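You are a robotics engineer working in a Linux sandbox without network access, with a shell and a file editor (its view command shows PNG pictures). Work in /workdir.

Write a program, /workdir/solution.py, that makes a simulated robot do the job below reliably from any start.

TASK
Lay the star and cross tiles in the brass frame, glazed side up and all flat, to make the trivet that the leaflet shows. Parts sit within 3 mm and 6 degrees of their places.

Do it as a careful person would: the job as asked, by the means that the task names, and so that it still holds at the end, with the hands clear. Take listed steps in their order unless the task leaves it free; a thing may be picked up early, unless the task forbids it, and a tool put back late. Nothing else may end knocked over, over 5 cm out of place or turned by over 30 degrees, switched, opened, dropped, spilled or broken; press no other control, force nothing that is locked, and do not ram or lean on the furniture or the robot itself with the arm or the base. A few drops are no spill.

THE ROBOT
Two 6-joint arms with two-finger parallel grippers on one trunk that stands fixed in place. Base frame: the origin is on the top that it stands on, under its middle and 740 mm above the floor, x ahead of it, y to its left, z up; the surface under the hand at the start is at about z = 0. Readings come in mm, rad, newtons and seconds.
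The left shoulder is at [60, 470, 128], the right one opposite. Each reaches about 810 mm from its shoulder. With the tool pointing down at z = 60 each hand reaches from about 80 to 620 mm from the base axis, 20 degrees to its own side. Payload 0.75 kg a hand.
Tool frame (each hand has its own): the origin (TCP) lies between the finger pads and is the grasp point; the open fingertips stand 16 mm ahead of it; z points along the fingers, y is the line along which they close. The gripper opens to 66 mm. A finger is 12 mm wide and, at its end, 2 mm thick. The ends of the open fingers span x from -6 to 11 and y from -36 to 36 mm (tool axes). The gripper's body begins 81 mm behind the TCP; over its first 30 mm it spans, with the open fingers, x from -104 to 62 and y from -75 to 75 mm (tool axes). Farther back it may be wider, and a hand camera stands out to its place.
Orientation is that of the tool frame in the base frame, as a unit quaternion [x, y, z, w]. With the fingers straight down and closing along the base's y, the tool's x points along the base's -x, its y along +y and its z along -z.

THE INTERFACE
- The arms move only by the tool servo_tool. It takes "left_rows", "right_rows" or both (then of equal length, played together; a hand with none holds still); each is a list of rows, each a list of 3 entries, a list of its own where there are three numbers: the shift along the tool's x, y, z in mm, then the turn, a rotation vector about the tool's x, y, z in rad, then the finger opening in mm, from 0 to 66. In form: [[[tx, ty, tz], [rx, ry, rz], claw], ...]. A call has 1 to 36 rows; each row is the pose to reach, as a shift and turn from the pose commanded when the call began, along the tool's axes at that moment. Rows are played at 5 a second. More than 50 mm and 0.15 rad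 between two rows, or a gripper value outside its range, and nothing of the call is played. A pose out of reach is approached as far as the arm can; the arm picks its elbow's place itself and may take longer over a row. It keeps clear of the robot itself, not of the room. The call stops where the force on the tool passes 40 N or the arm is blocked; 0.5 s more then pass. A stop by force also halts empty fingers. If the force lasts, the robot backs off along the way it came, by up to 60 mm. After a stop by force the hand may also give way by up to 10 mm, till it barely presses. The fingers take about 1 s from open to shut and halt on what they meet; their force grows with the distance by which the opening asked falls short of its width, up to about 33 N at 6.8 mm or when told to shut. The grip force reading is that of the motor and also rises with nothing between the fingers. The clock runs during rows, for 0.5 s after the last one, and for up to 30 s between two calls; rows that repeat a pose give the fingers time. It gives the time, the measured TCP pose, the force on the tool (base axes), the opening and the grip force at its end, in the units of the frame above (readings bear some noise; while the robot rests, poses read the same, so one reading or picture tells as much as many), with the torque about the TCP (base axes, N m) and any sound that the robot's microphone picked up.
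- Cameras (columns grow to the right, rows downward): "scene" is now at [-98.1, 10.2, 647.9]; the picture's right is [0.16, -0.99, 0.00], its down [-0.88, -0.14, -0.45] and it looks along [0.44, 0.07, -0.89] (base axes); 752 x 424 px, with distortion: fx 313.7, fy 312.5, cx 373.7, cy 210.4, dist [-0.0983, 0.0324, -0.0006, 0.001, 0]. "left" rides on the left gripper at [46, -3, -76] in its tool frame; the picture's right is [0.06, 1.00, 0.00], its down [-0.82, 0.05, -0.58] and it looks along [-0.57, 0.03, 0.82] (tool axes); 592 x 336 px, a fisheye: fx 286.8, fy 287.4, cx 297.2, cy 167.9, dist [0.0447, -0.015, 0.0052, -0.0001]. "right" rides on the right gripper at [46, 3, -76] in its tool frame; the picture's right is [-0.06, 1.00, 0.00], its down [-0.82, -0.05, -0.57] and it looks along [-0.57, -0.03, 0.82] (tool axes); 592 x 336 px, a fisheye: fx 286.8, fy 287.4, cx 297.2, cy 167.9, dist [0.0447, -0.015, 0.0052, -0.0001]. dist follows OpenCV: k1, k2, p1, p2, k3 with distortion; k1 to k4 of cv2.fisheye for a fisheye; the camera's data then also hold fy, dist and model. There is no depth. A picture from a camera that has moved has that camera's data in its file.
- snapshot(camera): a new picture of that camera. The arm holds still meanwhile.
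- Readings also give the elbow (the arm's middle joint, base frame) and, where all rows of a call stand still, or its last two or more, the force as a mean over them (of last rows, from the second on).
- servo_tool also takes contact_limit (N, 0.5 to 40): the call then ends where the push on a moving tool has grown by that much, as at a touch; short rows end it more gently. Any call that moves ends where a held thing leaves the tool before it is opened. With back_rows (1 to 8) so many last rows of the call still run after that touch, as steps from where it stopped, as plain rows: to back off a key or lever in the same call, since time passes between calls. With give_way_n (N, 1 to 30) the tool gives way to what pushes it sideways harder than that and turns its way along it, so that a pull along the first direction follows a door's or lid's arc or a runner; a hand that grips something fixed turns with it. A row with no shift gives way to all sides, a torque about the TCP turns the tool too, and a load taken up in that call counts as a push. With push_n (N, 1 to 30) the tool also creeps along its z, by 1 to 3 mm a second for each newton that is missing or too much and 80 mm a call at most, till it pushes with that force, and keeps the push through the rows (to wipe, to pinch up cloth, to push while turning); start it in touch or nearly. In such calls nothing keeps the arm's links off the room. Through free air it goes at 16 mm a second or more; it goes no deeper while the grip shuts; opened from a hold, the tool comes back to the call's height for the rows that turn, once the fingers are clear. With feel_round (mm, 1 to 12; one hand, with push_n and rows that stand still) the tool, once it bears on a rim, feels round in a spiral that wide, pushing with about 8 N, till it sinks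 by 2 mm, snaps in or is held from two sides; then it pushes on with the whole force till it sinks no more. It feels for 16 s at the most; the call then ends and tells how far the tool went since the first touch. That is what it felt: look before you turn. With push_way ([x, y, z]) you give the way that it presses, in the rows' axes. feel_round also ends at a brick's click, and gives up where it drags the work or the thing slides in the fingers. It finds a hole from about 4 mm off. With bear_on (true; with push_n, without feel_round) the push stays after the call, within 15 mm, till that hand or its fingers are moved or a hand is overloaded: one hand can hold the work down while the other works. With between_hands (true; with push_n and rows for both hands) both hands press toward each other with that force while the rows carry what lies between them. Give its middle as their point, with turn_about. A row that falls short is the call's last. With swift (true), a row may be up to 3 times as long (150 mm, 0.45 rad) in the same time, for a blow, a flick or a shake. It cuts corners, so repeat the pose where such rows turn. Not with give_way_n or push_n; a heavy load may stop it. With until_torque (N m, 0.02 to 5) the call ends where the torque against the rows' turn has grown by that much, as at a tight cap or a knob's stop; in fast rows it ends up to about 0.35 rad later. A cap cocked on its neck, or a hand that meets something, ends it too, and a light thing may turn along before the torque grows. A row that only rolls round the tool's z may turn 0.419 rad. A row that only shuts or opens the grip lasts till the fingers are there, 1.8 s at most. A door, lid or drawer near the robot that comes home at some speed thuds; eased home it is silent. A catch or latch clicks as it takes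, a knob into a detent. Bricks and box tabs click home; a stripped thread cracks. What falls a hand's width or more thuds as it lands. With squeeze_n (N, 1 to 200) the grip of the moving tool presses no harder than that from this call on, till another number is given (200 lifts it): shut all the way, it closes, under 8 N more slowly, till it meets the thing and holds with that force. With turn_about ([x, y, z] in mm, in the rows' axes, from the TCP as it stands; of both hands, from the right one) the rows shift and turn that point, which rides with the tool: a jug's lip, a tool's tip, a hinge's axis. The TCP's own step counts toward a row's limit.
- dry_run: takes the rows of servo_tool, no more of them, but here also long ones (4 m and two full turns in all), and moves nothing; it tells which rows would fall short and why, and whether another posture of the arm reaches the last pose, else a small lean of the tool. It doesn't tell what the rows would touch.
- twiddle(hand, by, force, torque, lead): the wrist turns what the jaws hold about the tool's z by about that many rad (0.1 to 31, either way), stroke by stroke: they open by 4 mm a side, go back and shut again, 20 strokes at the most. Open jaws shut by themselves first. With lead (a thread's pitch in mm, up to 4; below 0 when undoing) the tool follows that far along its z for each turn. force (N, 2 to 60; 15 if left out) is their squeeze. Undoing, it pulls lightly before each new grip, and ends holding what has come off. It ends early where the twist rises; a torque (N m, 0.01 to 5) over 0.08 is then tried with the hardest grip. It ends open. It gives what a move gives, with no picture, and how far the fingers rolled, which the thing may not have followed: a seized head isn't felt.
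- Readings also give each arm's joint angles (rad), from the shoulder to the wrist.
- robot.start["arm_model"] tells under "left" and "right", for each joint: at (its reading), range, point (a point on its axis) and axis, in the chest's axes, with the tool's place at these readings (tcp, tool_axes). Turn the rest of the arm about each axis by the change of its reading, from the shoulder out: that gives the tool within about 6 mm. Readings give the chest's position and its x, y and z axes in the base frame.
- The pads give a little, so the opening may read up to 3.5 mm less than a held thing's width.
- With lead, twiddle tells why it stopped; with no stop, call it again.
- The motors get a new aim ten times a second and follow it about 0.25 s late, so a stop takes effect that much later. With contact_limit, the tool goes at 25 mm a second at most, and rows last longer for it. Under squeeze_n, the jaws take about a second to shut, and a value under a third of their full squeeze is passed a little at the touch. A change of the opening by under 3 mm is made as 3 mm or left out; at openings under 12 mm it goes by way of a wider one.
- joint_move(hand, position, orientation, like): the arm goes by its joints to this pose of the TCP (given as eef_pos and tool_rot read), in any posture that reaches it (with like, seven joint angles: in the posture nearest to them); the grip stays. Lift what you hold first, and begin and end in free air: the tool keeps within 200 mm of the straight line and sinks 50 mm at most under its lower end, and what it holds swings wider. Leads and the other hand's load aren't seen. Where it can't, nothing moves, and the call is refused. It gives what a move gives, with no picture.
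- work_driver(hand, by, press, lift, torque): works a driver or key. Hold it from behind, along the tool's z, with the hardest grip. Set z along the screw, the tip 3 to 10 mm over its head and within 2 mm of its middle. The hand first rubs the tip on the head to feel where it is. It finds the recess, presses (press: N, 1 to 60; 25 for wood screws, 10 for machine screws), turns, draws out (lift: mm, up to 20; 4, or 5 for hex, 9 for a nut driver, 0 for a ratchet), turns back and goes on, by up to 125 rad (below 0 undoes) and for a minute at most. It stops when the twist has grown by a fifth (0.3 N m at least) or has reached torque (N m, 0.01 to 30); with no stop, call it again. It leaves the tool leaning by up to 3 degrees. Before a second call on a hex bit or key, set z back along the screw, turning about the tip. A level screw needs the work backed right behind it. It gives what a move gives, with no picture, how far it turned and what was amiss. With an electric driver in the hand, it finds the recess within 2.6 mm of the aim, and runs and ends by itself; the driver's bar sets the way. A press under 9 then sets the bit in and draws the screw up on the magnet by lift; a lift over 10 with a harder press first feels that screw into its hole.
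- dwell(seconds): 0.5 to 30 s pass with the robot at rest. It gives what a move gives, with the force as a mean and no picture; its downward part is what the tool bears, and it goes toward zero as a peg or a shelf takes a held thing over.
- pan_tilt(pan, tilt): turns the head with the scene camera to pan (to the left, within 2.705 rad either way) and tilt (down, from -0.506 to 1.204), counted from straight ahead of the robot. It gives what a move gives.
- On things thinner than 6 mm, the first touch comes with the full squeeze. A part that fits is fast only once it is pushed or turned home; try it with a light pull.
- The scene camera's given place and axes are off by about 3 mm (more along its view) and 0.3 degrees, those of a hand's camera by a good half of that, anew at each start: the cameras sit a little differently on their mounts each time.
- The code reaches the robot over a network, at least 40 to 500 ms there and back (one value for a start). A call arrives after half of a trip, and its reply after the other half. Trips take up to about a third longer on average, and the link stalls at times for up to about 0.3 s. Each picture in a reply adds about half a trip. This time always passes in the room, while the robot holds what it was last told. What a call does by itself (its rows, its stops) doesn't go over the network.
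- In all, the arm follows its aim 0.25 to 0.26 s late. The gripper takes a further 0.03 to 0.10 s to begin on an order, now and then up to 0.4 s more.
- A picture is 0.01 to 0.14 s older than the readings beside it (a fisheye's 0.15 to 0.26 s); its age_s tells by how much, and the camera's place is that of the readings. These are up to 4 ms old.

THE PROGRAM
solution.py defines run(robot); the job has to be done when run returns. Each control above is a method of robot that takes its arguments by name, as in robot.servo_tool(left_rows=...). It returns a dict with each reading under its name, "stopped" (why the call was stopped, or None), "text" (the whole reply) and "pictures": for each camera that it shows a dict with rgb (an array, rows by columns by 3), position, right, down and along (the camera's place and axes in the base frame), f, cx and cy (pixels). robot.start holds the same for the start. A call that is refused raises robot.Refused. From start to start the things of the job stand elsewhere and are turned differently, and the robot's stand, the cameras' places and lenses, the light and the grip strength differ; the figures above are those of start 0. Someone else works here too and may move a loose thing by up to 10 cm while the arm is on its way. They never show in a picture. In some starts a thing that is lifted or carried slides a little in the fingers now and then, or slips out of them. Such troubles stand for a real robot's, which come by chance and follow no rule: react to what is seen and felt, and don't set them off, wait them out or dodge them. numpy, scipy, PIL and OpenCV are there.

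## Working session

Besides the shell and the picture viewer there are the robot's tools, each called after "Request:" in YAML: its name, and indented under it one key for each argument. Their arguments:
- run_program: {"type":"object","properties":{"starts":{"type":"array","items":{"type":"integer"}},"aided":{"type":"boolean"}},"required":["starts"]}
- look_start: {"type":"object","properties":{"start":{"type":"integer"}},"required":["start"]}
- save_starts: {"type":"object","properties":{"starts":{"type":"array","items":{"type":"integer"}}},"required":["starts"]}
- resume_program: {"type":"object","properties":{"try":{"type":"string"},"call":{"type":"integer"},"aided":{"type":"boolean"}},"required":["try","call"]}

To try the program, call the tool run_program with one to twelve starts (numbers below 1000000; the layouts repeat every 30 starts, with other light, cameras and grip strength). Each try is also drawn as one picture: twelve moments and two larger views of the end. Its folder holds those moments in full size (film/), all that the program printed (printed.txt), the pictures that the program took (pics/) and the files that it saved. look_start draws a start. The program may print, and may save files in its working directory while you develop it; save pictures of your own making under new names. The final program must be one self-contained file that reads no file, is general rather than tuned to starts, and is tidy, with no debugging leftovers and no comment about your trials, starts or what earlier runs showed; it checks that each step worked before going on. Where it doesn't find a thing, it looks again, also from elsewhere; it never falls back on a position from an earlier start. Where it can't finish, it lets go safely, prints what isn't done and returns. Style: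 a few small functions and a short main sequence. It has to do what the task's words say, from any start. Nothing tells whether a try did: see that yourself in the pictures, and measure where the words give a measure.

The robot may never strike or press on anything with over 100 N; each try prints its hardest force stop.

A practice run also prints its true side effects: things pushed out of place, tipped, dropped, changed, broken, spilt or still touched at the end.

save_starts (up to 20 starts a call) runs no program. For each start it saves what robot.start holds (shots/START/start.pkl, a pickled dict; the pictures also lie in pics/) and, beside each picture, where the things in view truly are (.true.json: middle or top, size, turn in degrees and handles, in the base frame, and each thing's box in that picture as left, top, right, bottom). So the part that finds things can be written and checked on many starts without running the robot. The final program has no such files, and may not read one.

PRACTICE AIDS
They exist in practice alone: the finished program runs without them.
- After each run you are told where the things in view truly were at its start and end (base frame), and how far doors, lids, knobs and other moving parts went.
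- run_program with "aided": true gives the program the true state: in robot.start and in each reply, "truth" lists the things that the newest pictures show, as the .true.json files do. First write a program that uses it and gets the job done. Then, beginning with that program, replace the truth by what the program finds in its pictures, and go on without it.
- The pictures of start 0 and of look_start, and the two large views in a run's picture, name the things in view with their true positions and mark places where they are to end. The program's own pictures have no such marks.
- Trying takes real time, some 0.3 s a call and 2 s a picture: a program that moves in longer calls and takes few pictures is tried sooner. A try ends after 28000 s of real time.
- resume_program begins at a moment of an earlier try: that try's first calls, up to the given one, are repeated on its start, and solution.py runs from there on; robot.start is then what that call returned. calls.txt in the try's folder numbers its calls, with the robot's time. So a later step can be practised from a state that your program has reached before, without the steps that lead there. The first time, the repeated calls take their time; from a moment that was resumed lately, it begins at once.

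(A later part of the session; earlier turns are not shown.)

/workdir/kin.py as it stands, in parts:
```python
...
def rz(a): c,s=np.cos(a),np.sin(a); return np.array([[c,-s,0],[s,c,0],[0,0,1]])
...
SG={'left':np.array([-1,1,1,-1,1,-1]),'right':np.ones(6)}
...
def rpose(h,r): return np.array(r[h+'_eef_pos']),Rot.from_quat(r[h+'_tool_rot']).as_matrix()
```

View /workdir/v/a.png

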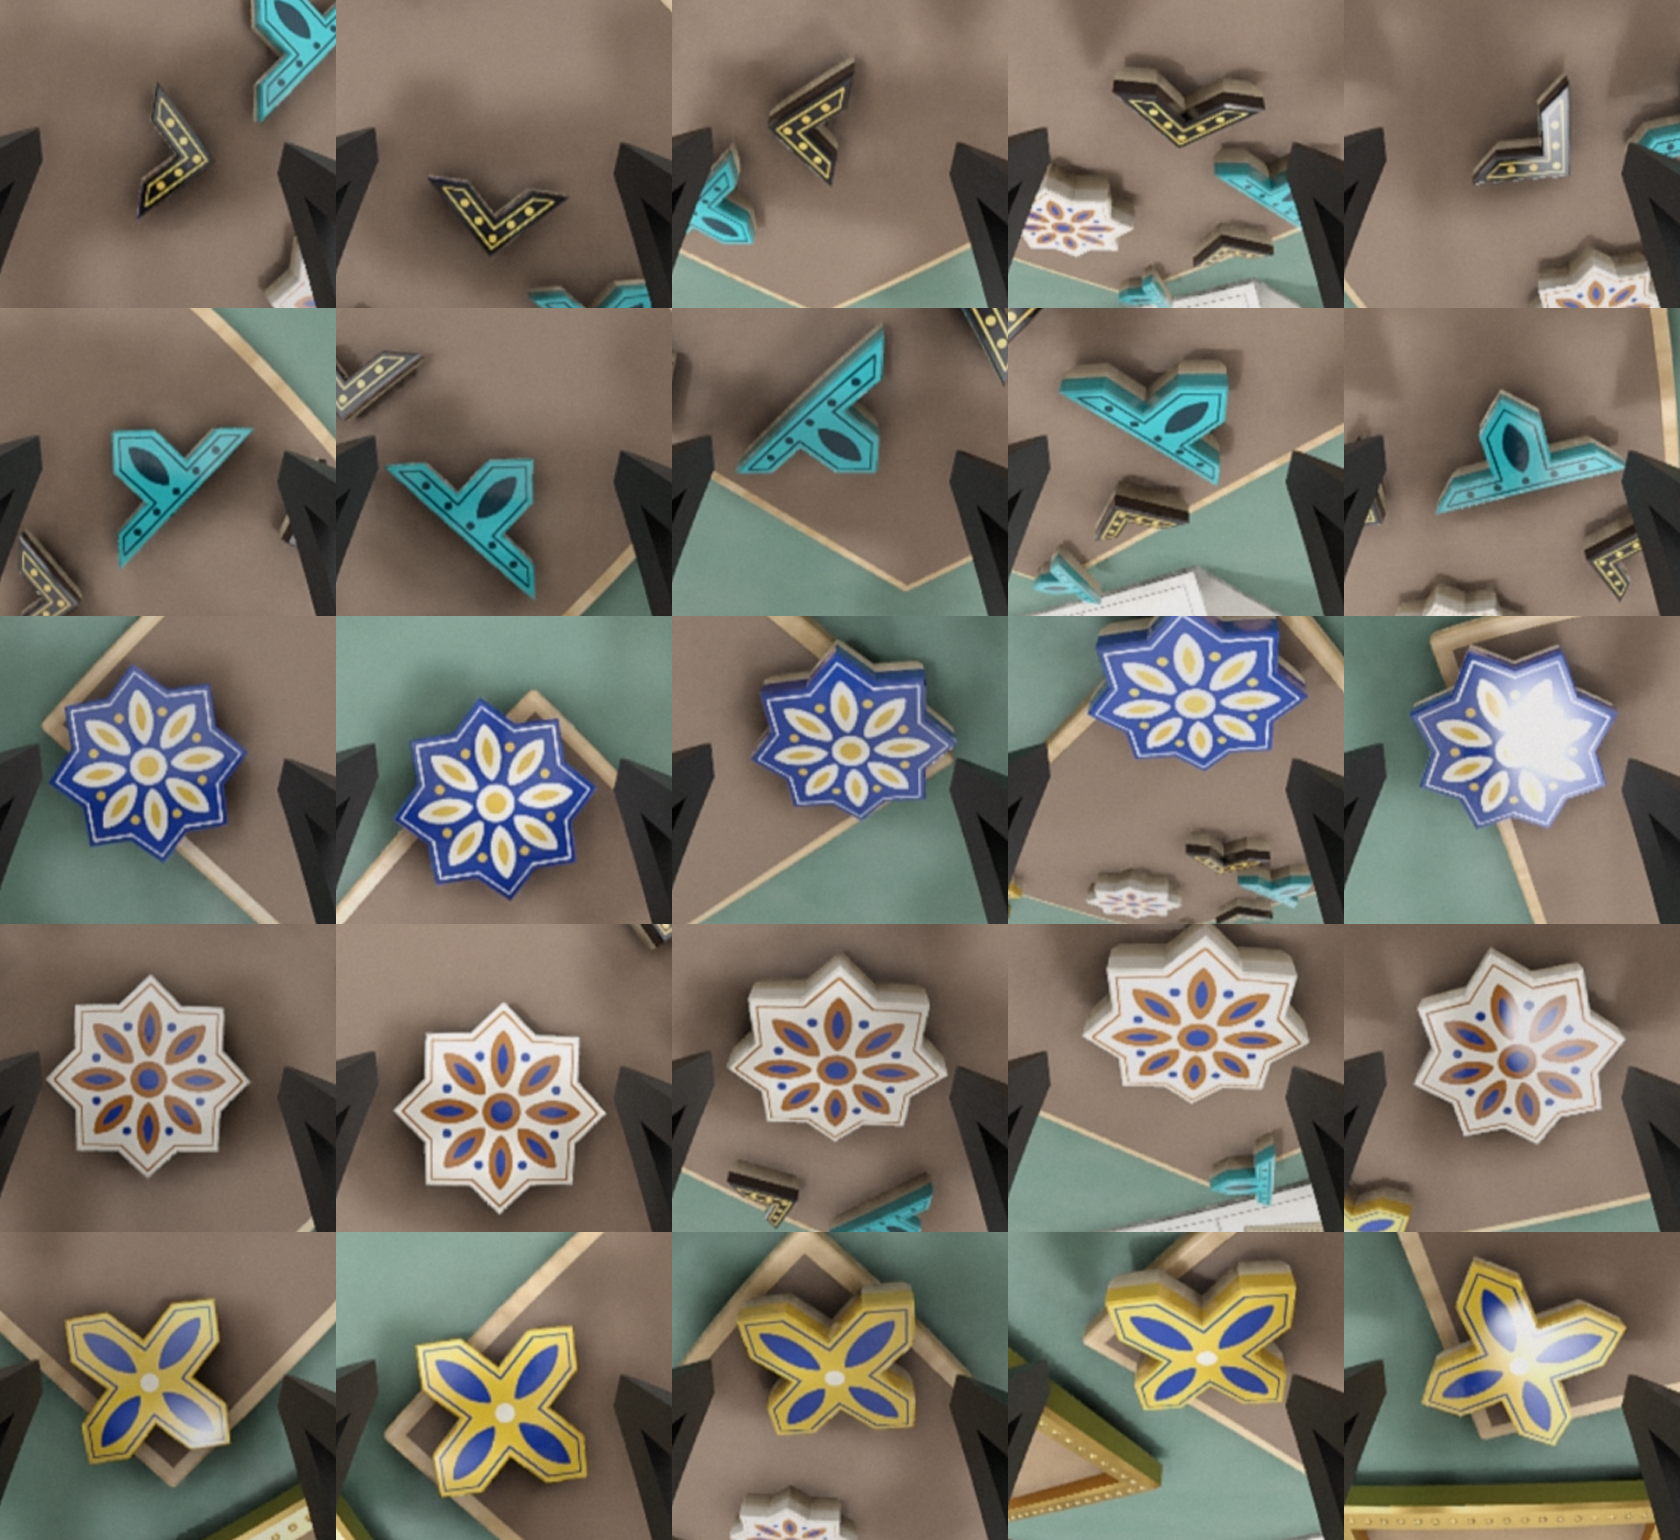

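View /workdir/v/b.png

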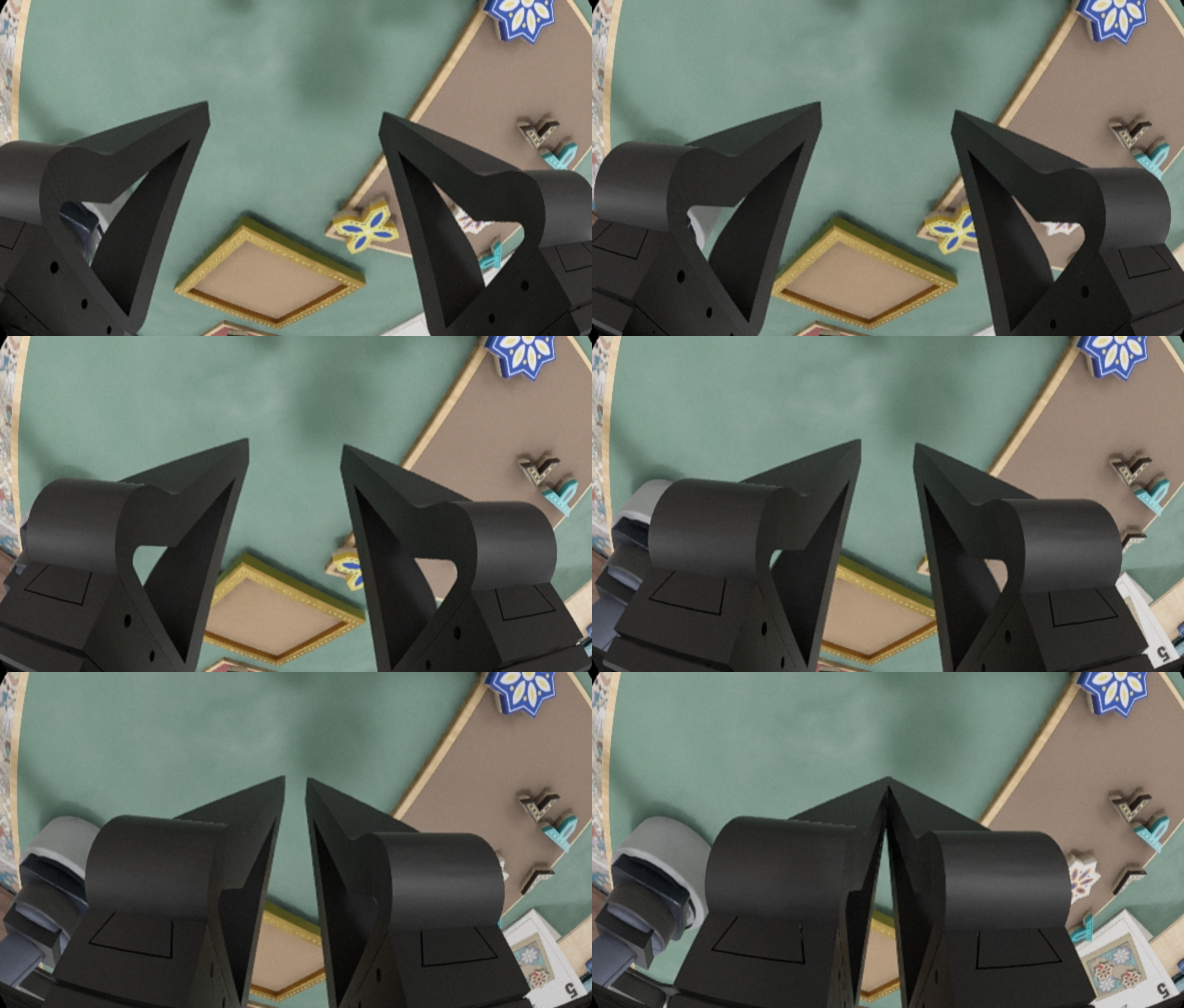

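```bash
cd /workdir; cat > /tmp/a.py <<'E'
import pickle,cv2,numpy as np,sys
sys.path.insert(0,'/workdir')
from kin import *
D=pickle.load(open('runs/006_start0/log.pkl','rb'));L=D['log']
S=[list(e['r']['pictures'].values())[0] for e in L if e['kind']=='snap']
def proj(pic,P):
    X=(P-pic['position'])@np.array([pic['right'],pic['down'],pic['along']]).T
    r=np.hypot(X[...,0],X[...,1]);t=np.arctan2(r,X[...,2]);k=pic['dist']
    d=t*(1+k[0]*t**2+k[1]*t**4+k[2]*t**6+k[3]*t**8)/r
    return np.stack([pic['cx']+pic['f']*X[...,0]*d,pic['cy']+pic['fy']*X[...,1]*d],-1).astype(np.float32)
T=[];done=[]
for t in D['truth']:
    if 'tile' in t['name'] and t['name'] not in [d['name'] for d in done] and t['centre'][1]>0: done.append(t)
g=np.arange(-45,45,1/6);G=np.stack([*np.meshgrid(g,-g),np.zeros((len(g),len(g)))],-1)
for i,t in enumerate(done):
    pic=S[-25+5*i+(0 if i in(0,3) else 1)]
    P=G@rz(np.radians(t['yaw'])).T+[*t['centre'][:2],23]
    T.append(cv2.remap(pic['rgb'][:,:,::-1].copy(),proj(pic,P),None,cv2.INTER_CUBIC))
T.append(cv2.resize(S[8]['rgb'][:180,150:330,::-1].copy(),None,fx=3,fy=3,interpolation=cv2.INTER_CUBIC))
cv2.imwrite('v/a.png',np.vstack([np.hstack(T[:3]),np.hstack(T[3:])]))
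cv2.imwrite('v/b.png',np.vstack([np.hstack([S[i]['rgb'][:,:,::-1] for i in ii]) for ii in ((7,8),(10,14))]))
E
python3 /tmp/a.py
```

```text
(no output)
```

View /workdir/v/a.png

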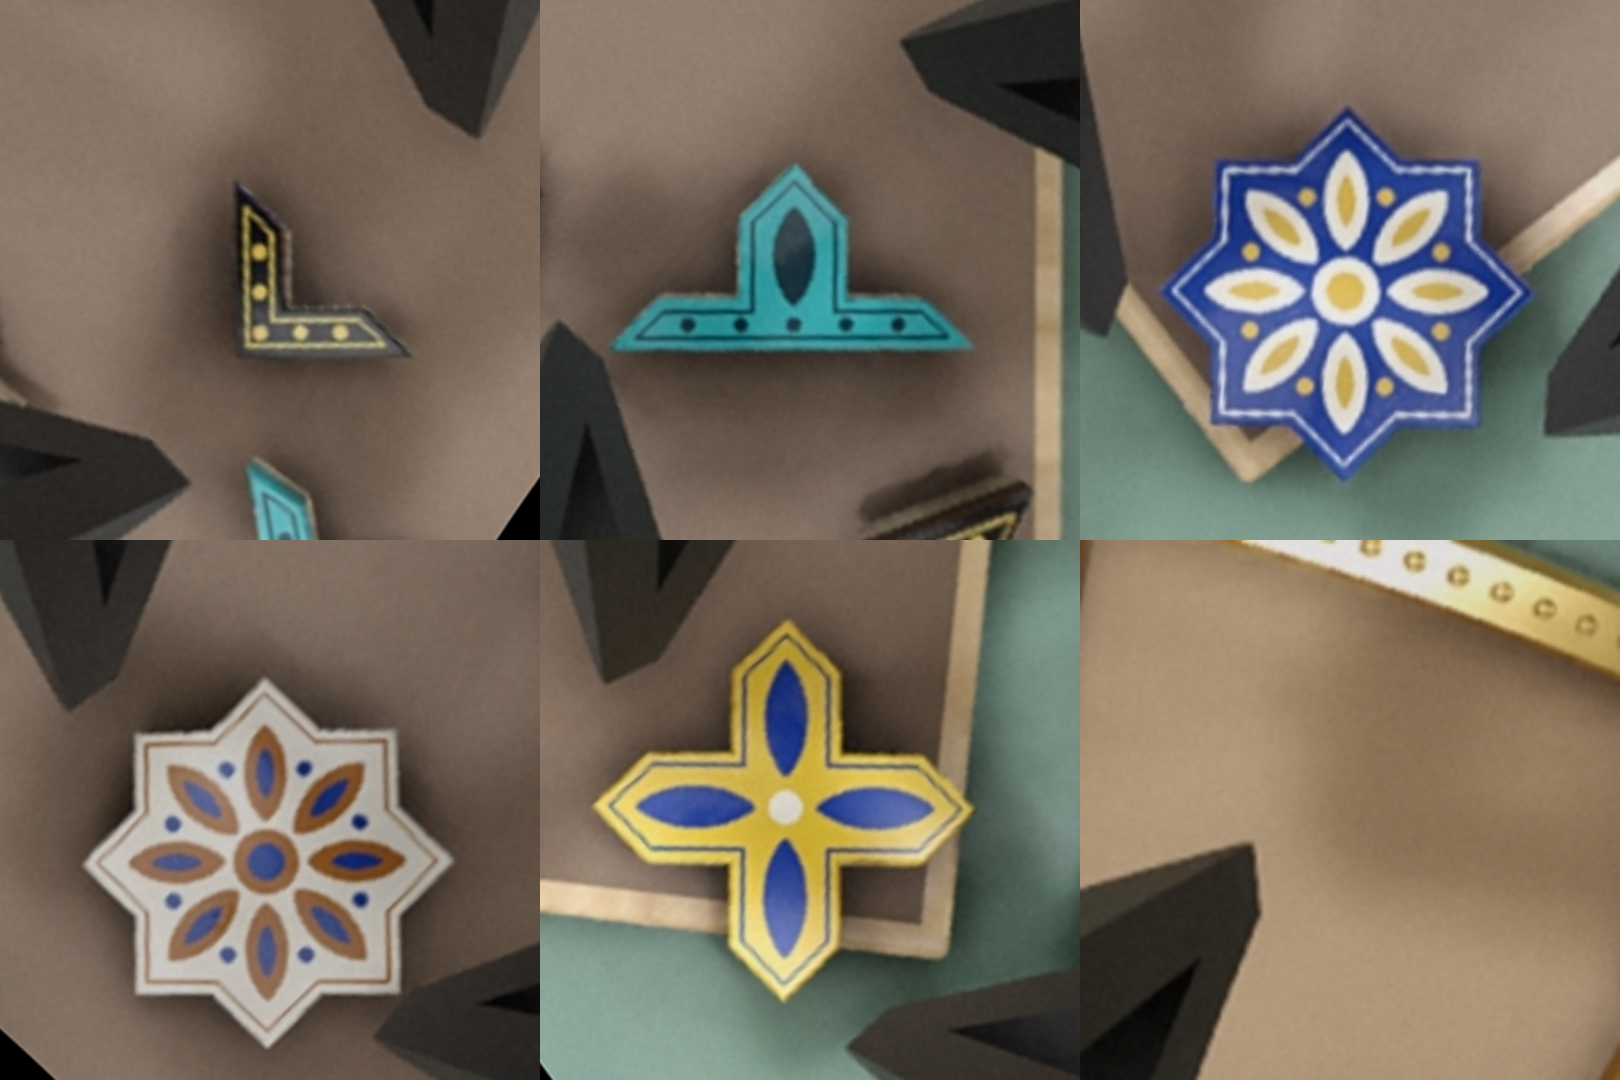

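```bash
cd /workdir
cat > /tmp/a.py <<'E'
import pickle,cv2,numpy as np,sys
D=pickle.load(open('runs/006_start0/log.pkl','rb'));L=D['log']
S=[list(e['r']['pictures'].values())[0] for e in L if e['kind']=='snap']
a=np.hstack([S[i]['rgb'][:200,100:500,::-1] for i in (9,12)]);b=np.hstack([S[i]['rgb'][:200,100:500,::-1] for i in (16,19)])
cv2.imwrite('v/b.png',cv2.resize(np.vstack([a,b]),None,fx=2,fy=2,interpolation=cv2.INTER_CUBIC))
E
python3 /tmp/a.py
```

```text
(no output)
```

View /workdir/v/b.png

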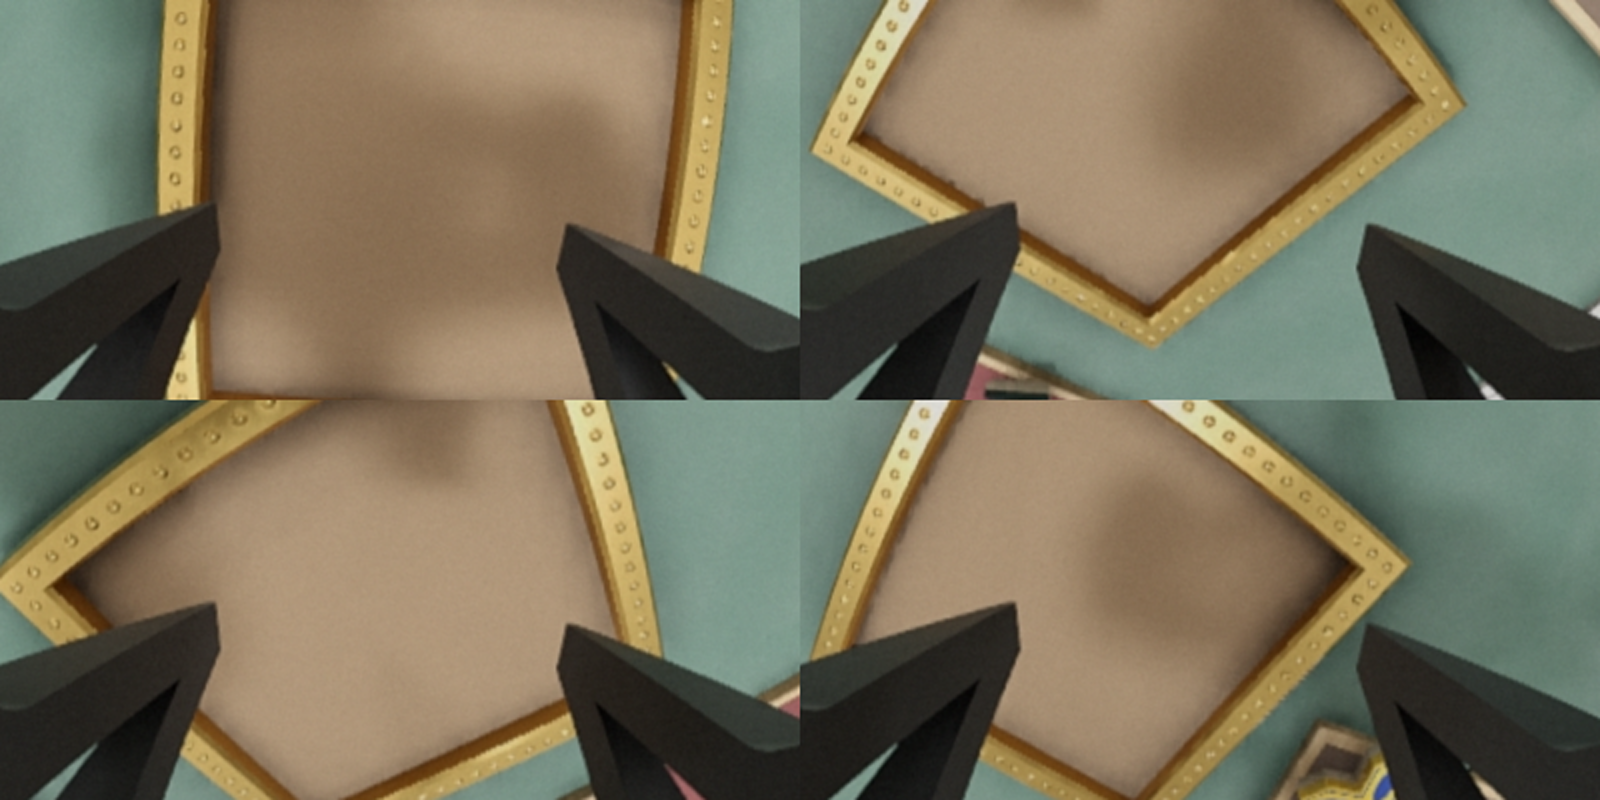

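```bash
cd /workdir; cat > /tmp/a.py <<'E'
import pickle,cv2,numpy as np,sys
sys.path.insert(0,'/workdir')
from kin import *
np.set_printoptions(precision=4,suppress=True)
D=pickle.load(open('runs/006_start0/log.pkl','rb'));L=D['log']
S=[];last={}
for e in L:
    if e['kind']!='snap': last[e['hand']]=e['r']; continue
    p=list(e['r']['pictures'].values())[0]; h=e['hand']
    if h!='scene':
        pt,R=rpose(h,last[h]); S.append((h,p,R.T@(p['position']-pt),R.T@np.array([p['right'],p['down'],p['along']]).T,last[h][h+'_finger_gap']))
for h in('left','right'):
    print(h,np.median([s[2] for s in S if s[0]==h],0),np.std([s[2] for s in S if s[0]==h],0));M=Rot.from_matrix([s[3] for s in S if s[0]==h]).mean();print(M.as_matrix(),M.as_rotvec())
print([s[4] for s in S[:6]])
def z(i,x): 
    a=S[i][1]['rgb'][85:165,x:x+130,::-1]/255.
    return cv2.resize((a**0.55*255).astype(np.uint8),None,fx=6,fy=6,interpolation=cv2.INTER_CUBIC)
cv2.imwrite('v/b.png',np.vstack([np.hstack([z(0,110),z(0,350)]),np.hstack([z(3,225),z(5,230)])]))
E
python3 /tmp/a.py
```

```text
left [ 46.64    -2.734  -76.1781] [0.202  0.246  0.1659]
[[ 0.0593 -0.8167 -0.574 ]
 [ 0.9982  0.0484  0.0343]
 [-0.0002 -0.575   0.8181]] [-0.4902 -0.4616  1.4601]
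right [ 46.5415   3.1836 -76.2286] [0.4092 0.5272 0.1316]
[[-0.0602 -0.8166 -0.574 ]
 [ 0.9982 -0.0492 -0.0346]
 [ 0.     -0.5751  0.8181]] [-0.469  -0.4981  1.5748]
[66.0, 49.9, 35.0, 20.1, 8.1, 0.0]
```

View /workdir/v/b.png

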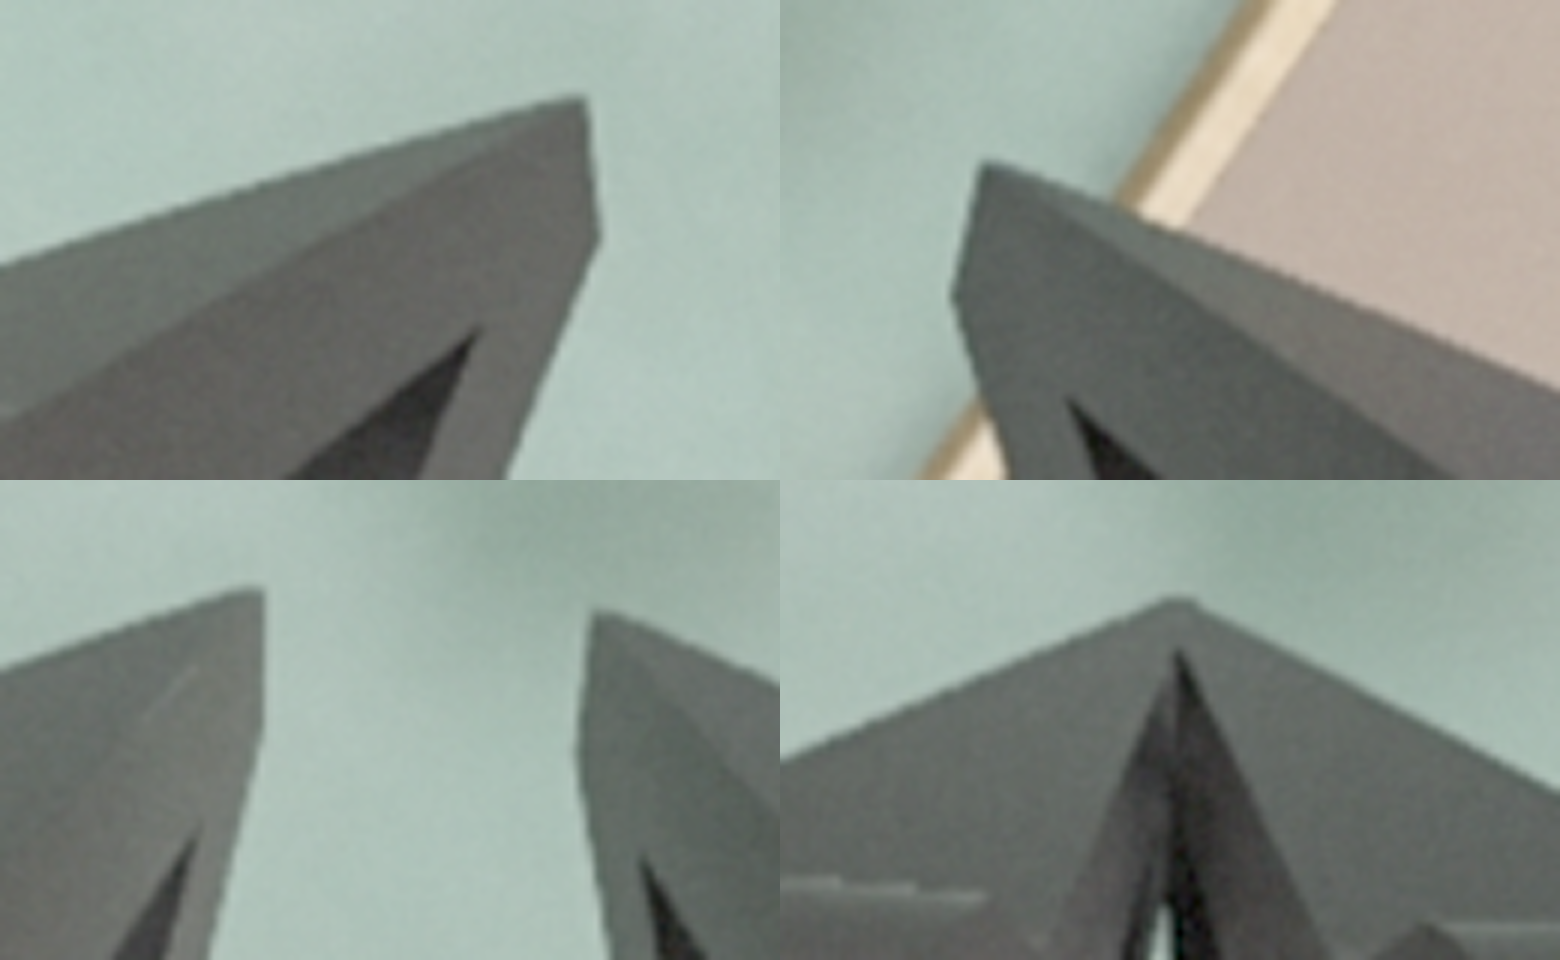

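```bash
cd /workdir; mkdir -p src; cat > src/a_geom.py <<'E'
import itertools

import cv2
import numpy as np
from scipy.spatial.transform import Rotation

X, Y, Z = np.eye(3)


# ---------------------------------------------------------------- poses (4 x 4, mm)

def unit(v):
    return v / (np.linalg.norm(v, axis=-1, keepdims=True) + 1e-9)


def pose(position=(0, 0, 0), rotation=None):
    T = np.eye(4)
    T[:3, 3] = position
    if rotation is not None:
        T[:3, :3] = rotation
    return T


def shift(x=0.0, y=0.0, z=0.0):
    return pose((x, y, z))


def turn(axis, degrees):
    c, s = np.cos(np.radians(degrees)), np.sin(np.radians(degrees))
    x, y, z = axis
    skew = np.array([[0, -z, y], [z, 0, -x], [-y, x, 0]])
    return pose(rotation=c * np.eye(3) + s * skew + (1 - c) * np.outer(axis, axis))


def inv(T):
    return pose(-T[:3, :3].T @ T[:3, 3], T[:3, :3].T)


def apply(T, points):
    return points @ T[:3, :3].T + T[:3, 3]


def rotvec(T):
    return cv2.Rodrigues(np.ascontiguousarray(T[:3, :3]))[0].ravel()


def twist(step):
    """The pose for a shift and a rotation vector."""
    return pose(step[:3], cv2.Rodrigues(np.array(step[3:], float))[0])


def untwist(T):
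    return np.r_[T[:3, 3], rotvec(T)]


def angle(T):
    return np.degrees(np.arccos(np.clip((np.trace(T[:3, :3]) - 1) / 2, -1, 1)))


def distance(A, B):
    return np.linalg.norm(A[:3, 3] - B[:3, 3])


def tilt(T):
    return np.degrees(np.arccos(np.clip(T[2, 2], -1, 1)))


def heading(T):
    return np.degrees(np.arctan2(T[1, 0] - T[0, 1], T[0, 0] + T[1, 1]))


def wrap(degrees, period=360):
    return (degrees + period / 2) % period - period / 2
E
cat > dev.py <<'E'
import pickle,sys,glob,os,time
for f in sorted(glob.glob('/workdir/src/[a-y]_*.py')): exec(compile(open(f).read(),f,'exec'))
np.set_printoptions(precision=2,suppress=True,linewidth=200)
def rd(h,r): return pose(r[h+'_eef_pos'],Rotation.from_quat(r[h+'_tool_rot']).as_matrix())
def campose(p):
    return pose(p['position'],Rotation.from_matrix(np.array([p['right'],p['down'],p['along']]).T).as_matrix())
def snaps(path):
    D=pickle.load(open(path,'rb'));S=[];last={}
    for e in D['log']:
        if e['kind']!='snap': last[e['hand']]=e; continue
        p=list(e['r']['pictures'].values())[0]; h=e['hand']
        if h!='scene': S.append(dict(h=h,pic=p,r=last[h]['r'],cmd=last[h]['cmd'],gap=last[h]['r'][h+'_finger_gap']))
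    return S,D['truth']
E
cat > /tmp/a.py <<'E'
exec(open('/workdir/dev.py').read())
for h in('left','right'):
    M=[];K=[]
    for s in range(30):
        d=pickle.load(open(f'shots/{s}/start.pkl','rb'));p=d['pictures'][h]
        M.append(untwist(inv(rd(h,d))@campose(p))); K.append([p['f'],p['fy'],p['cx'],p['cy'],*p['dist']*100,*p['rgb'].shape])
    M=np.array(M);M[:,3:]*=1000;print(M.mean(0),M.std(0));print(np.mean(K,0),np.std(K,0))
print([ (round(pickle.load(open(f'shots/{s}/start.pkl','rb'))['pictures']['scene']['f'])) for s in range(30)])
print([ pickle.load(open(f'shots/{s}/start.pkl','rb'))['pictures']['scene']['position'].tolist() for s in range(0,30,5)])
print([ pickle.load(open(f'shots/{s}/start.pkl','rb'))['chest position'] for s in range(0,30,3)])
print([ pickle.load(open(f'shots/{s}/start.pkl','rb'))['arm_model']['left']['point'][0] for s in range(0,30,3)])
for s in (12,27):
    d=pickle.load(open(f'shots/{s}/start.pkl','rb')); print(d['left_eef_pos'],d['right_eef_pos'],d['left_tool_rot'],d['pictures']['scene']['position'])
ims=[]
for s in range(0,30,2):
    d=pickle.load(open(f'shots/{s}/start.pkl','rb'));ims.append(cv2.resize(d['pictures']['left' if s%4 else 'right']['rgb'][:,:,::-1],None,fx=.6,fy=.6,interpolation=cv2.INTER_AREA))
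cv2.imwrite('v/a.png',np.vstack([np.hstack(ims[i*3:i*3+3]) for i in range(5)]))
E
python3 /tmp/a.py
```

```text
[  46.44   -2.85  -76.19 -489.88 -460.76 1459.11] [0.21 0.22 0.15 1.1  1.49 1.08]
[286.8  287.4  297.2  167.9    4.47  -1.5    0.52  -0.01 336.   592.     3.  ] [0. 0. 0. 0. 0. 0. 0. 0. 0. 0. 0.]
[  46.55    2.84  -76.15 -467.99 -497.81 1574.91] [0.43 0.44 0.17 1.25 1.39 1.29]
[286.8  287.4  297.2  167.9    4.47  -1.5    0.52  -0.01 336.   592.     3.  ] [0. 0. 0. 0. 0. 0. 0. 0. 0. 0. 0.]
[314, 328, 372, 309, 297, 369, 313, 384, 358, 363, 291, 303, 317, 361, 281, 372, 307, 295, 362, 351, 353, 332, 316, 360, 314, 345, 360, 366, 300, 322]
[[-98.1, 10.2, 647.9], [-96.7, 3.2, 648.5], [-102.2, 4.6, 643.7], [-92.0, -1.8, 653.0], [-90.4, 3.6, 654.9], [-99.5, -8.9, 646.4]]
[[0.0, 0.0, 127.9], [0.0, -0.1, 127.9], [-0.0, 0.0, 128.1], [-0.1, -0.0, 128.0], [0.3, 0.0, 128.0], [-0.1, -0.1, 128.1], [-0.1, -0.0, 128.2], [-0.0, 0.1, 128.0], [0.0, -0.0, 128.0], [-0.2, 0.1, 127.9]]
[[60.0, 470.0, -48.0], [60.0, 470.0, -48.0], [60.0, 470.0, -48.0], [60.0, 470.0, -48.0], [60.0, 470.0, -48.0], [60.0, 470.0, -48.0], [60.0, 470.0, -48.0], [60.0, 470.0, -48.0], [60.0, 470.0, -48.0], [60.0, 470.0, -48.0]]
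[343.4, 696.1, 205.5] [315.9, -157.4, 256.5] [-0.002, 1.0, -0.009, -0.012] [-77.6 -13.3 675.2]
[278.5, 74.7, 274.1] [302.6, -181.7, 288.4] [0.003, 1.0, 0.007, -0.003] [-84.6  -1.8 661.9]
```

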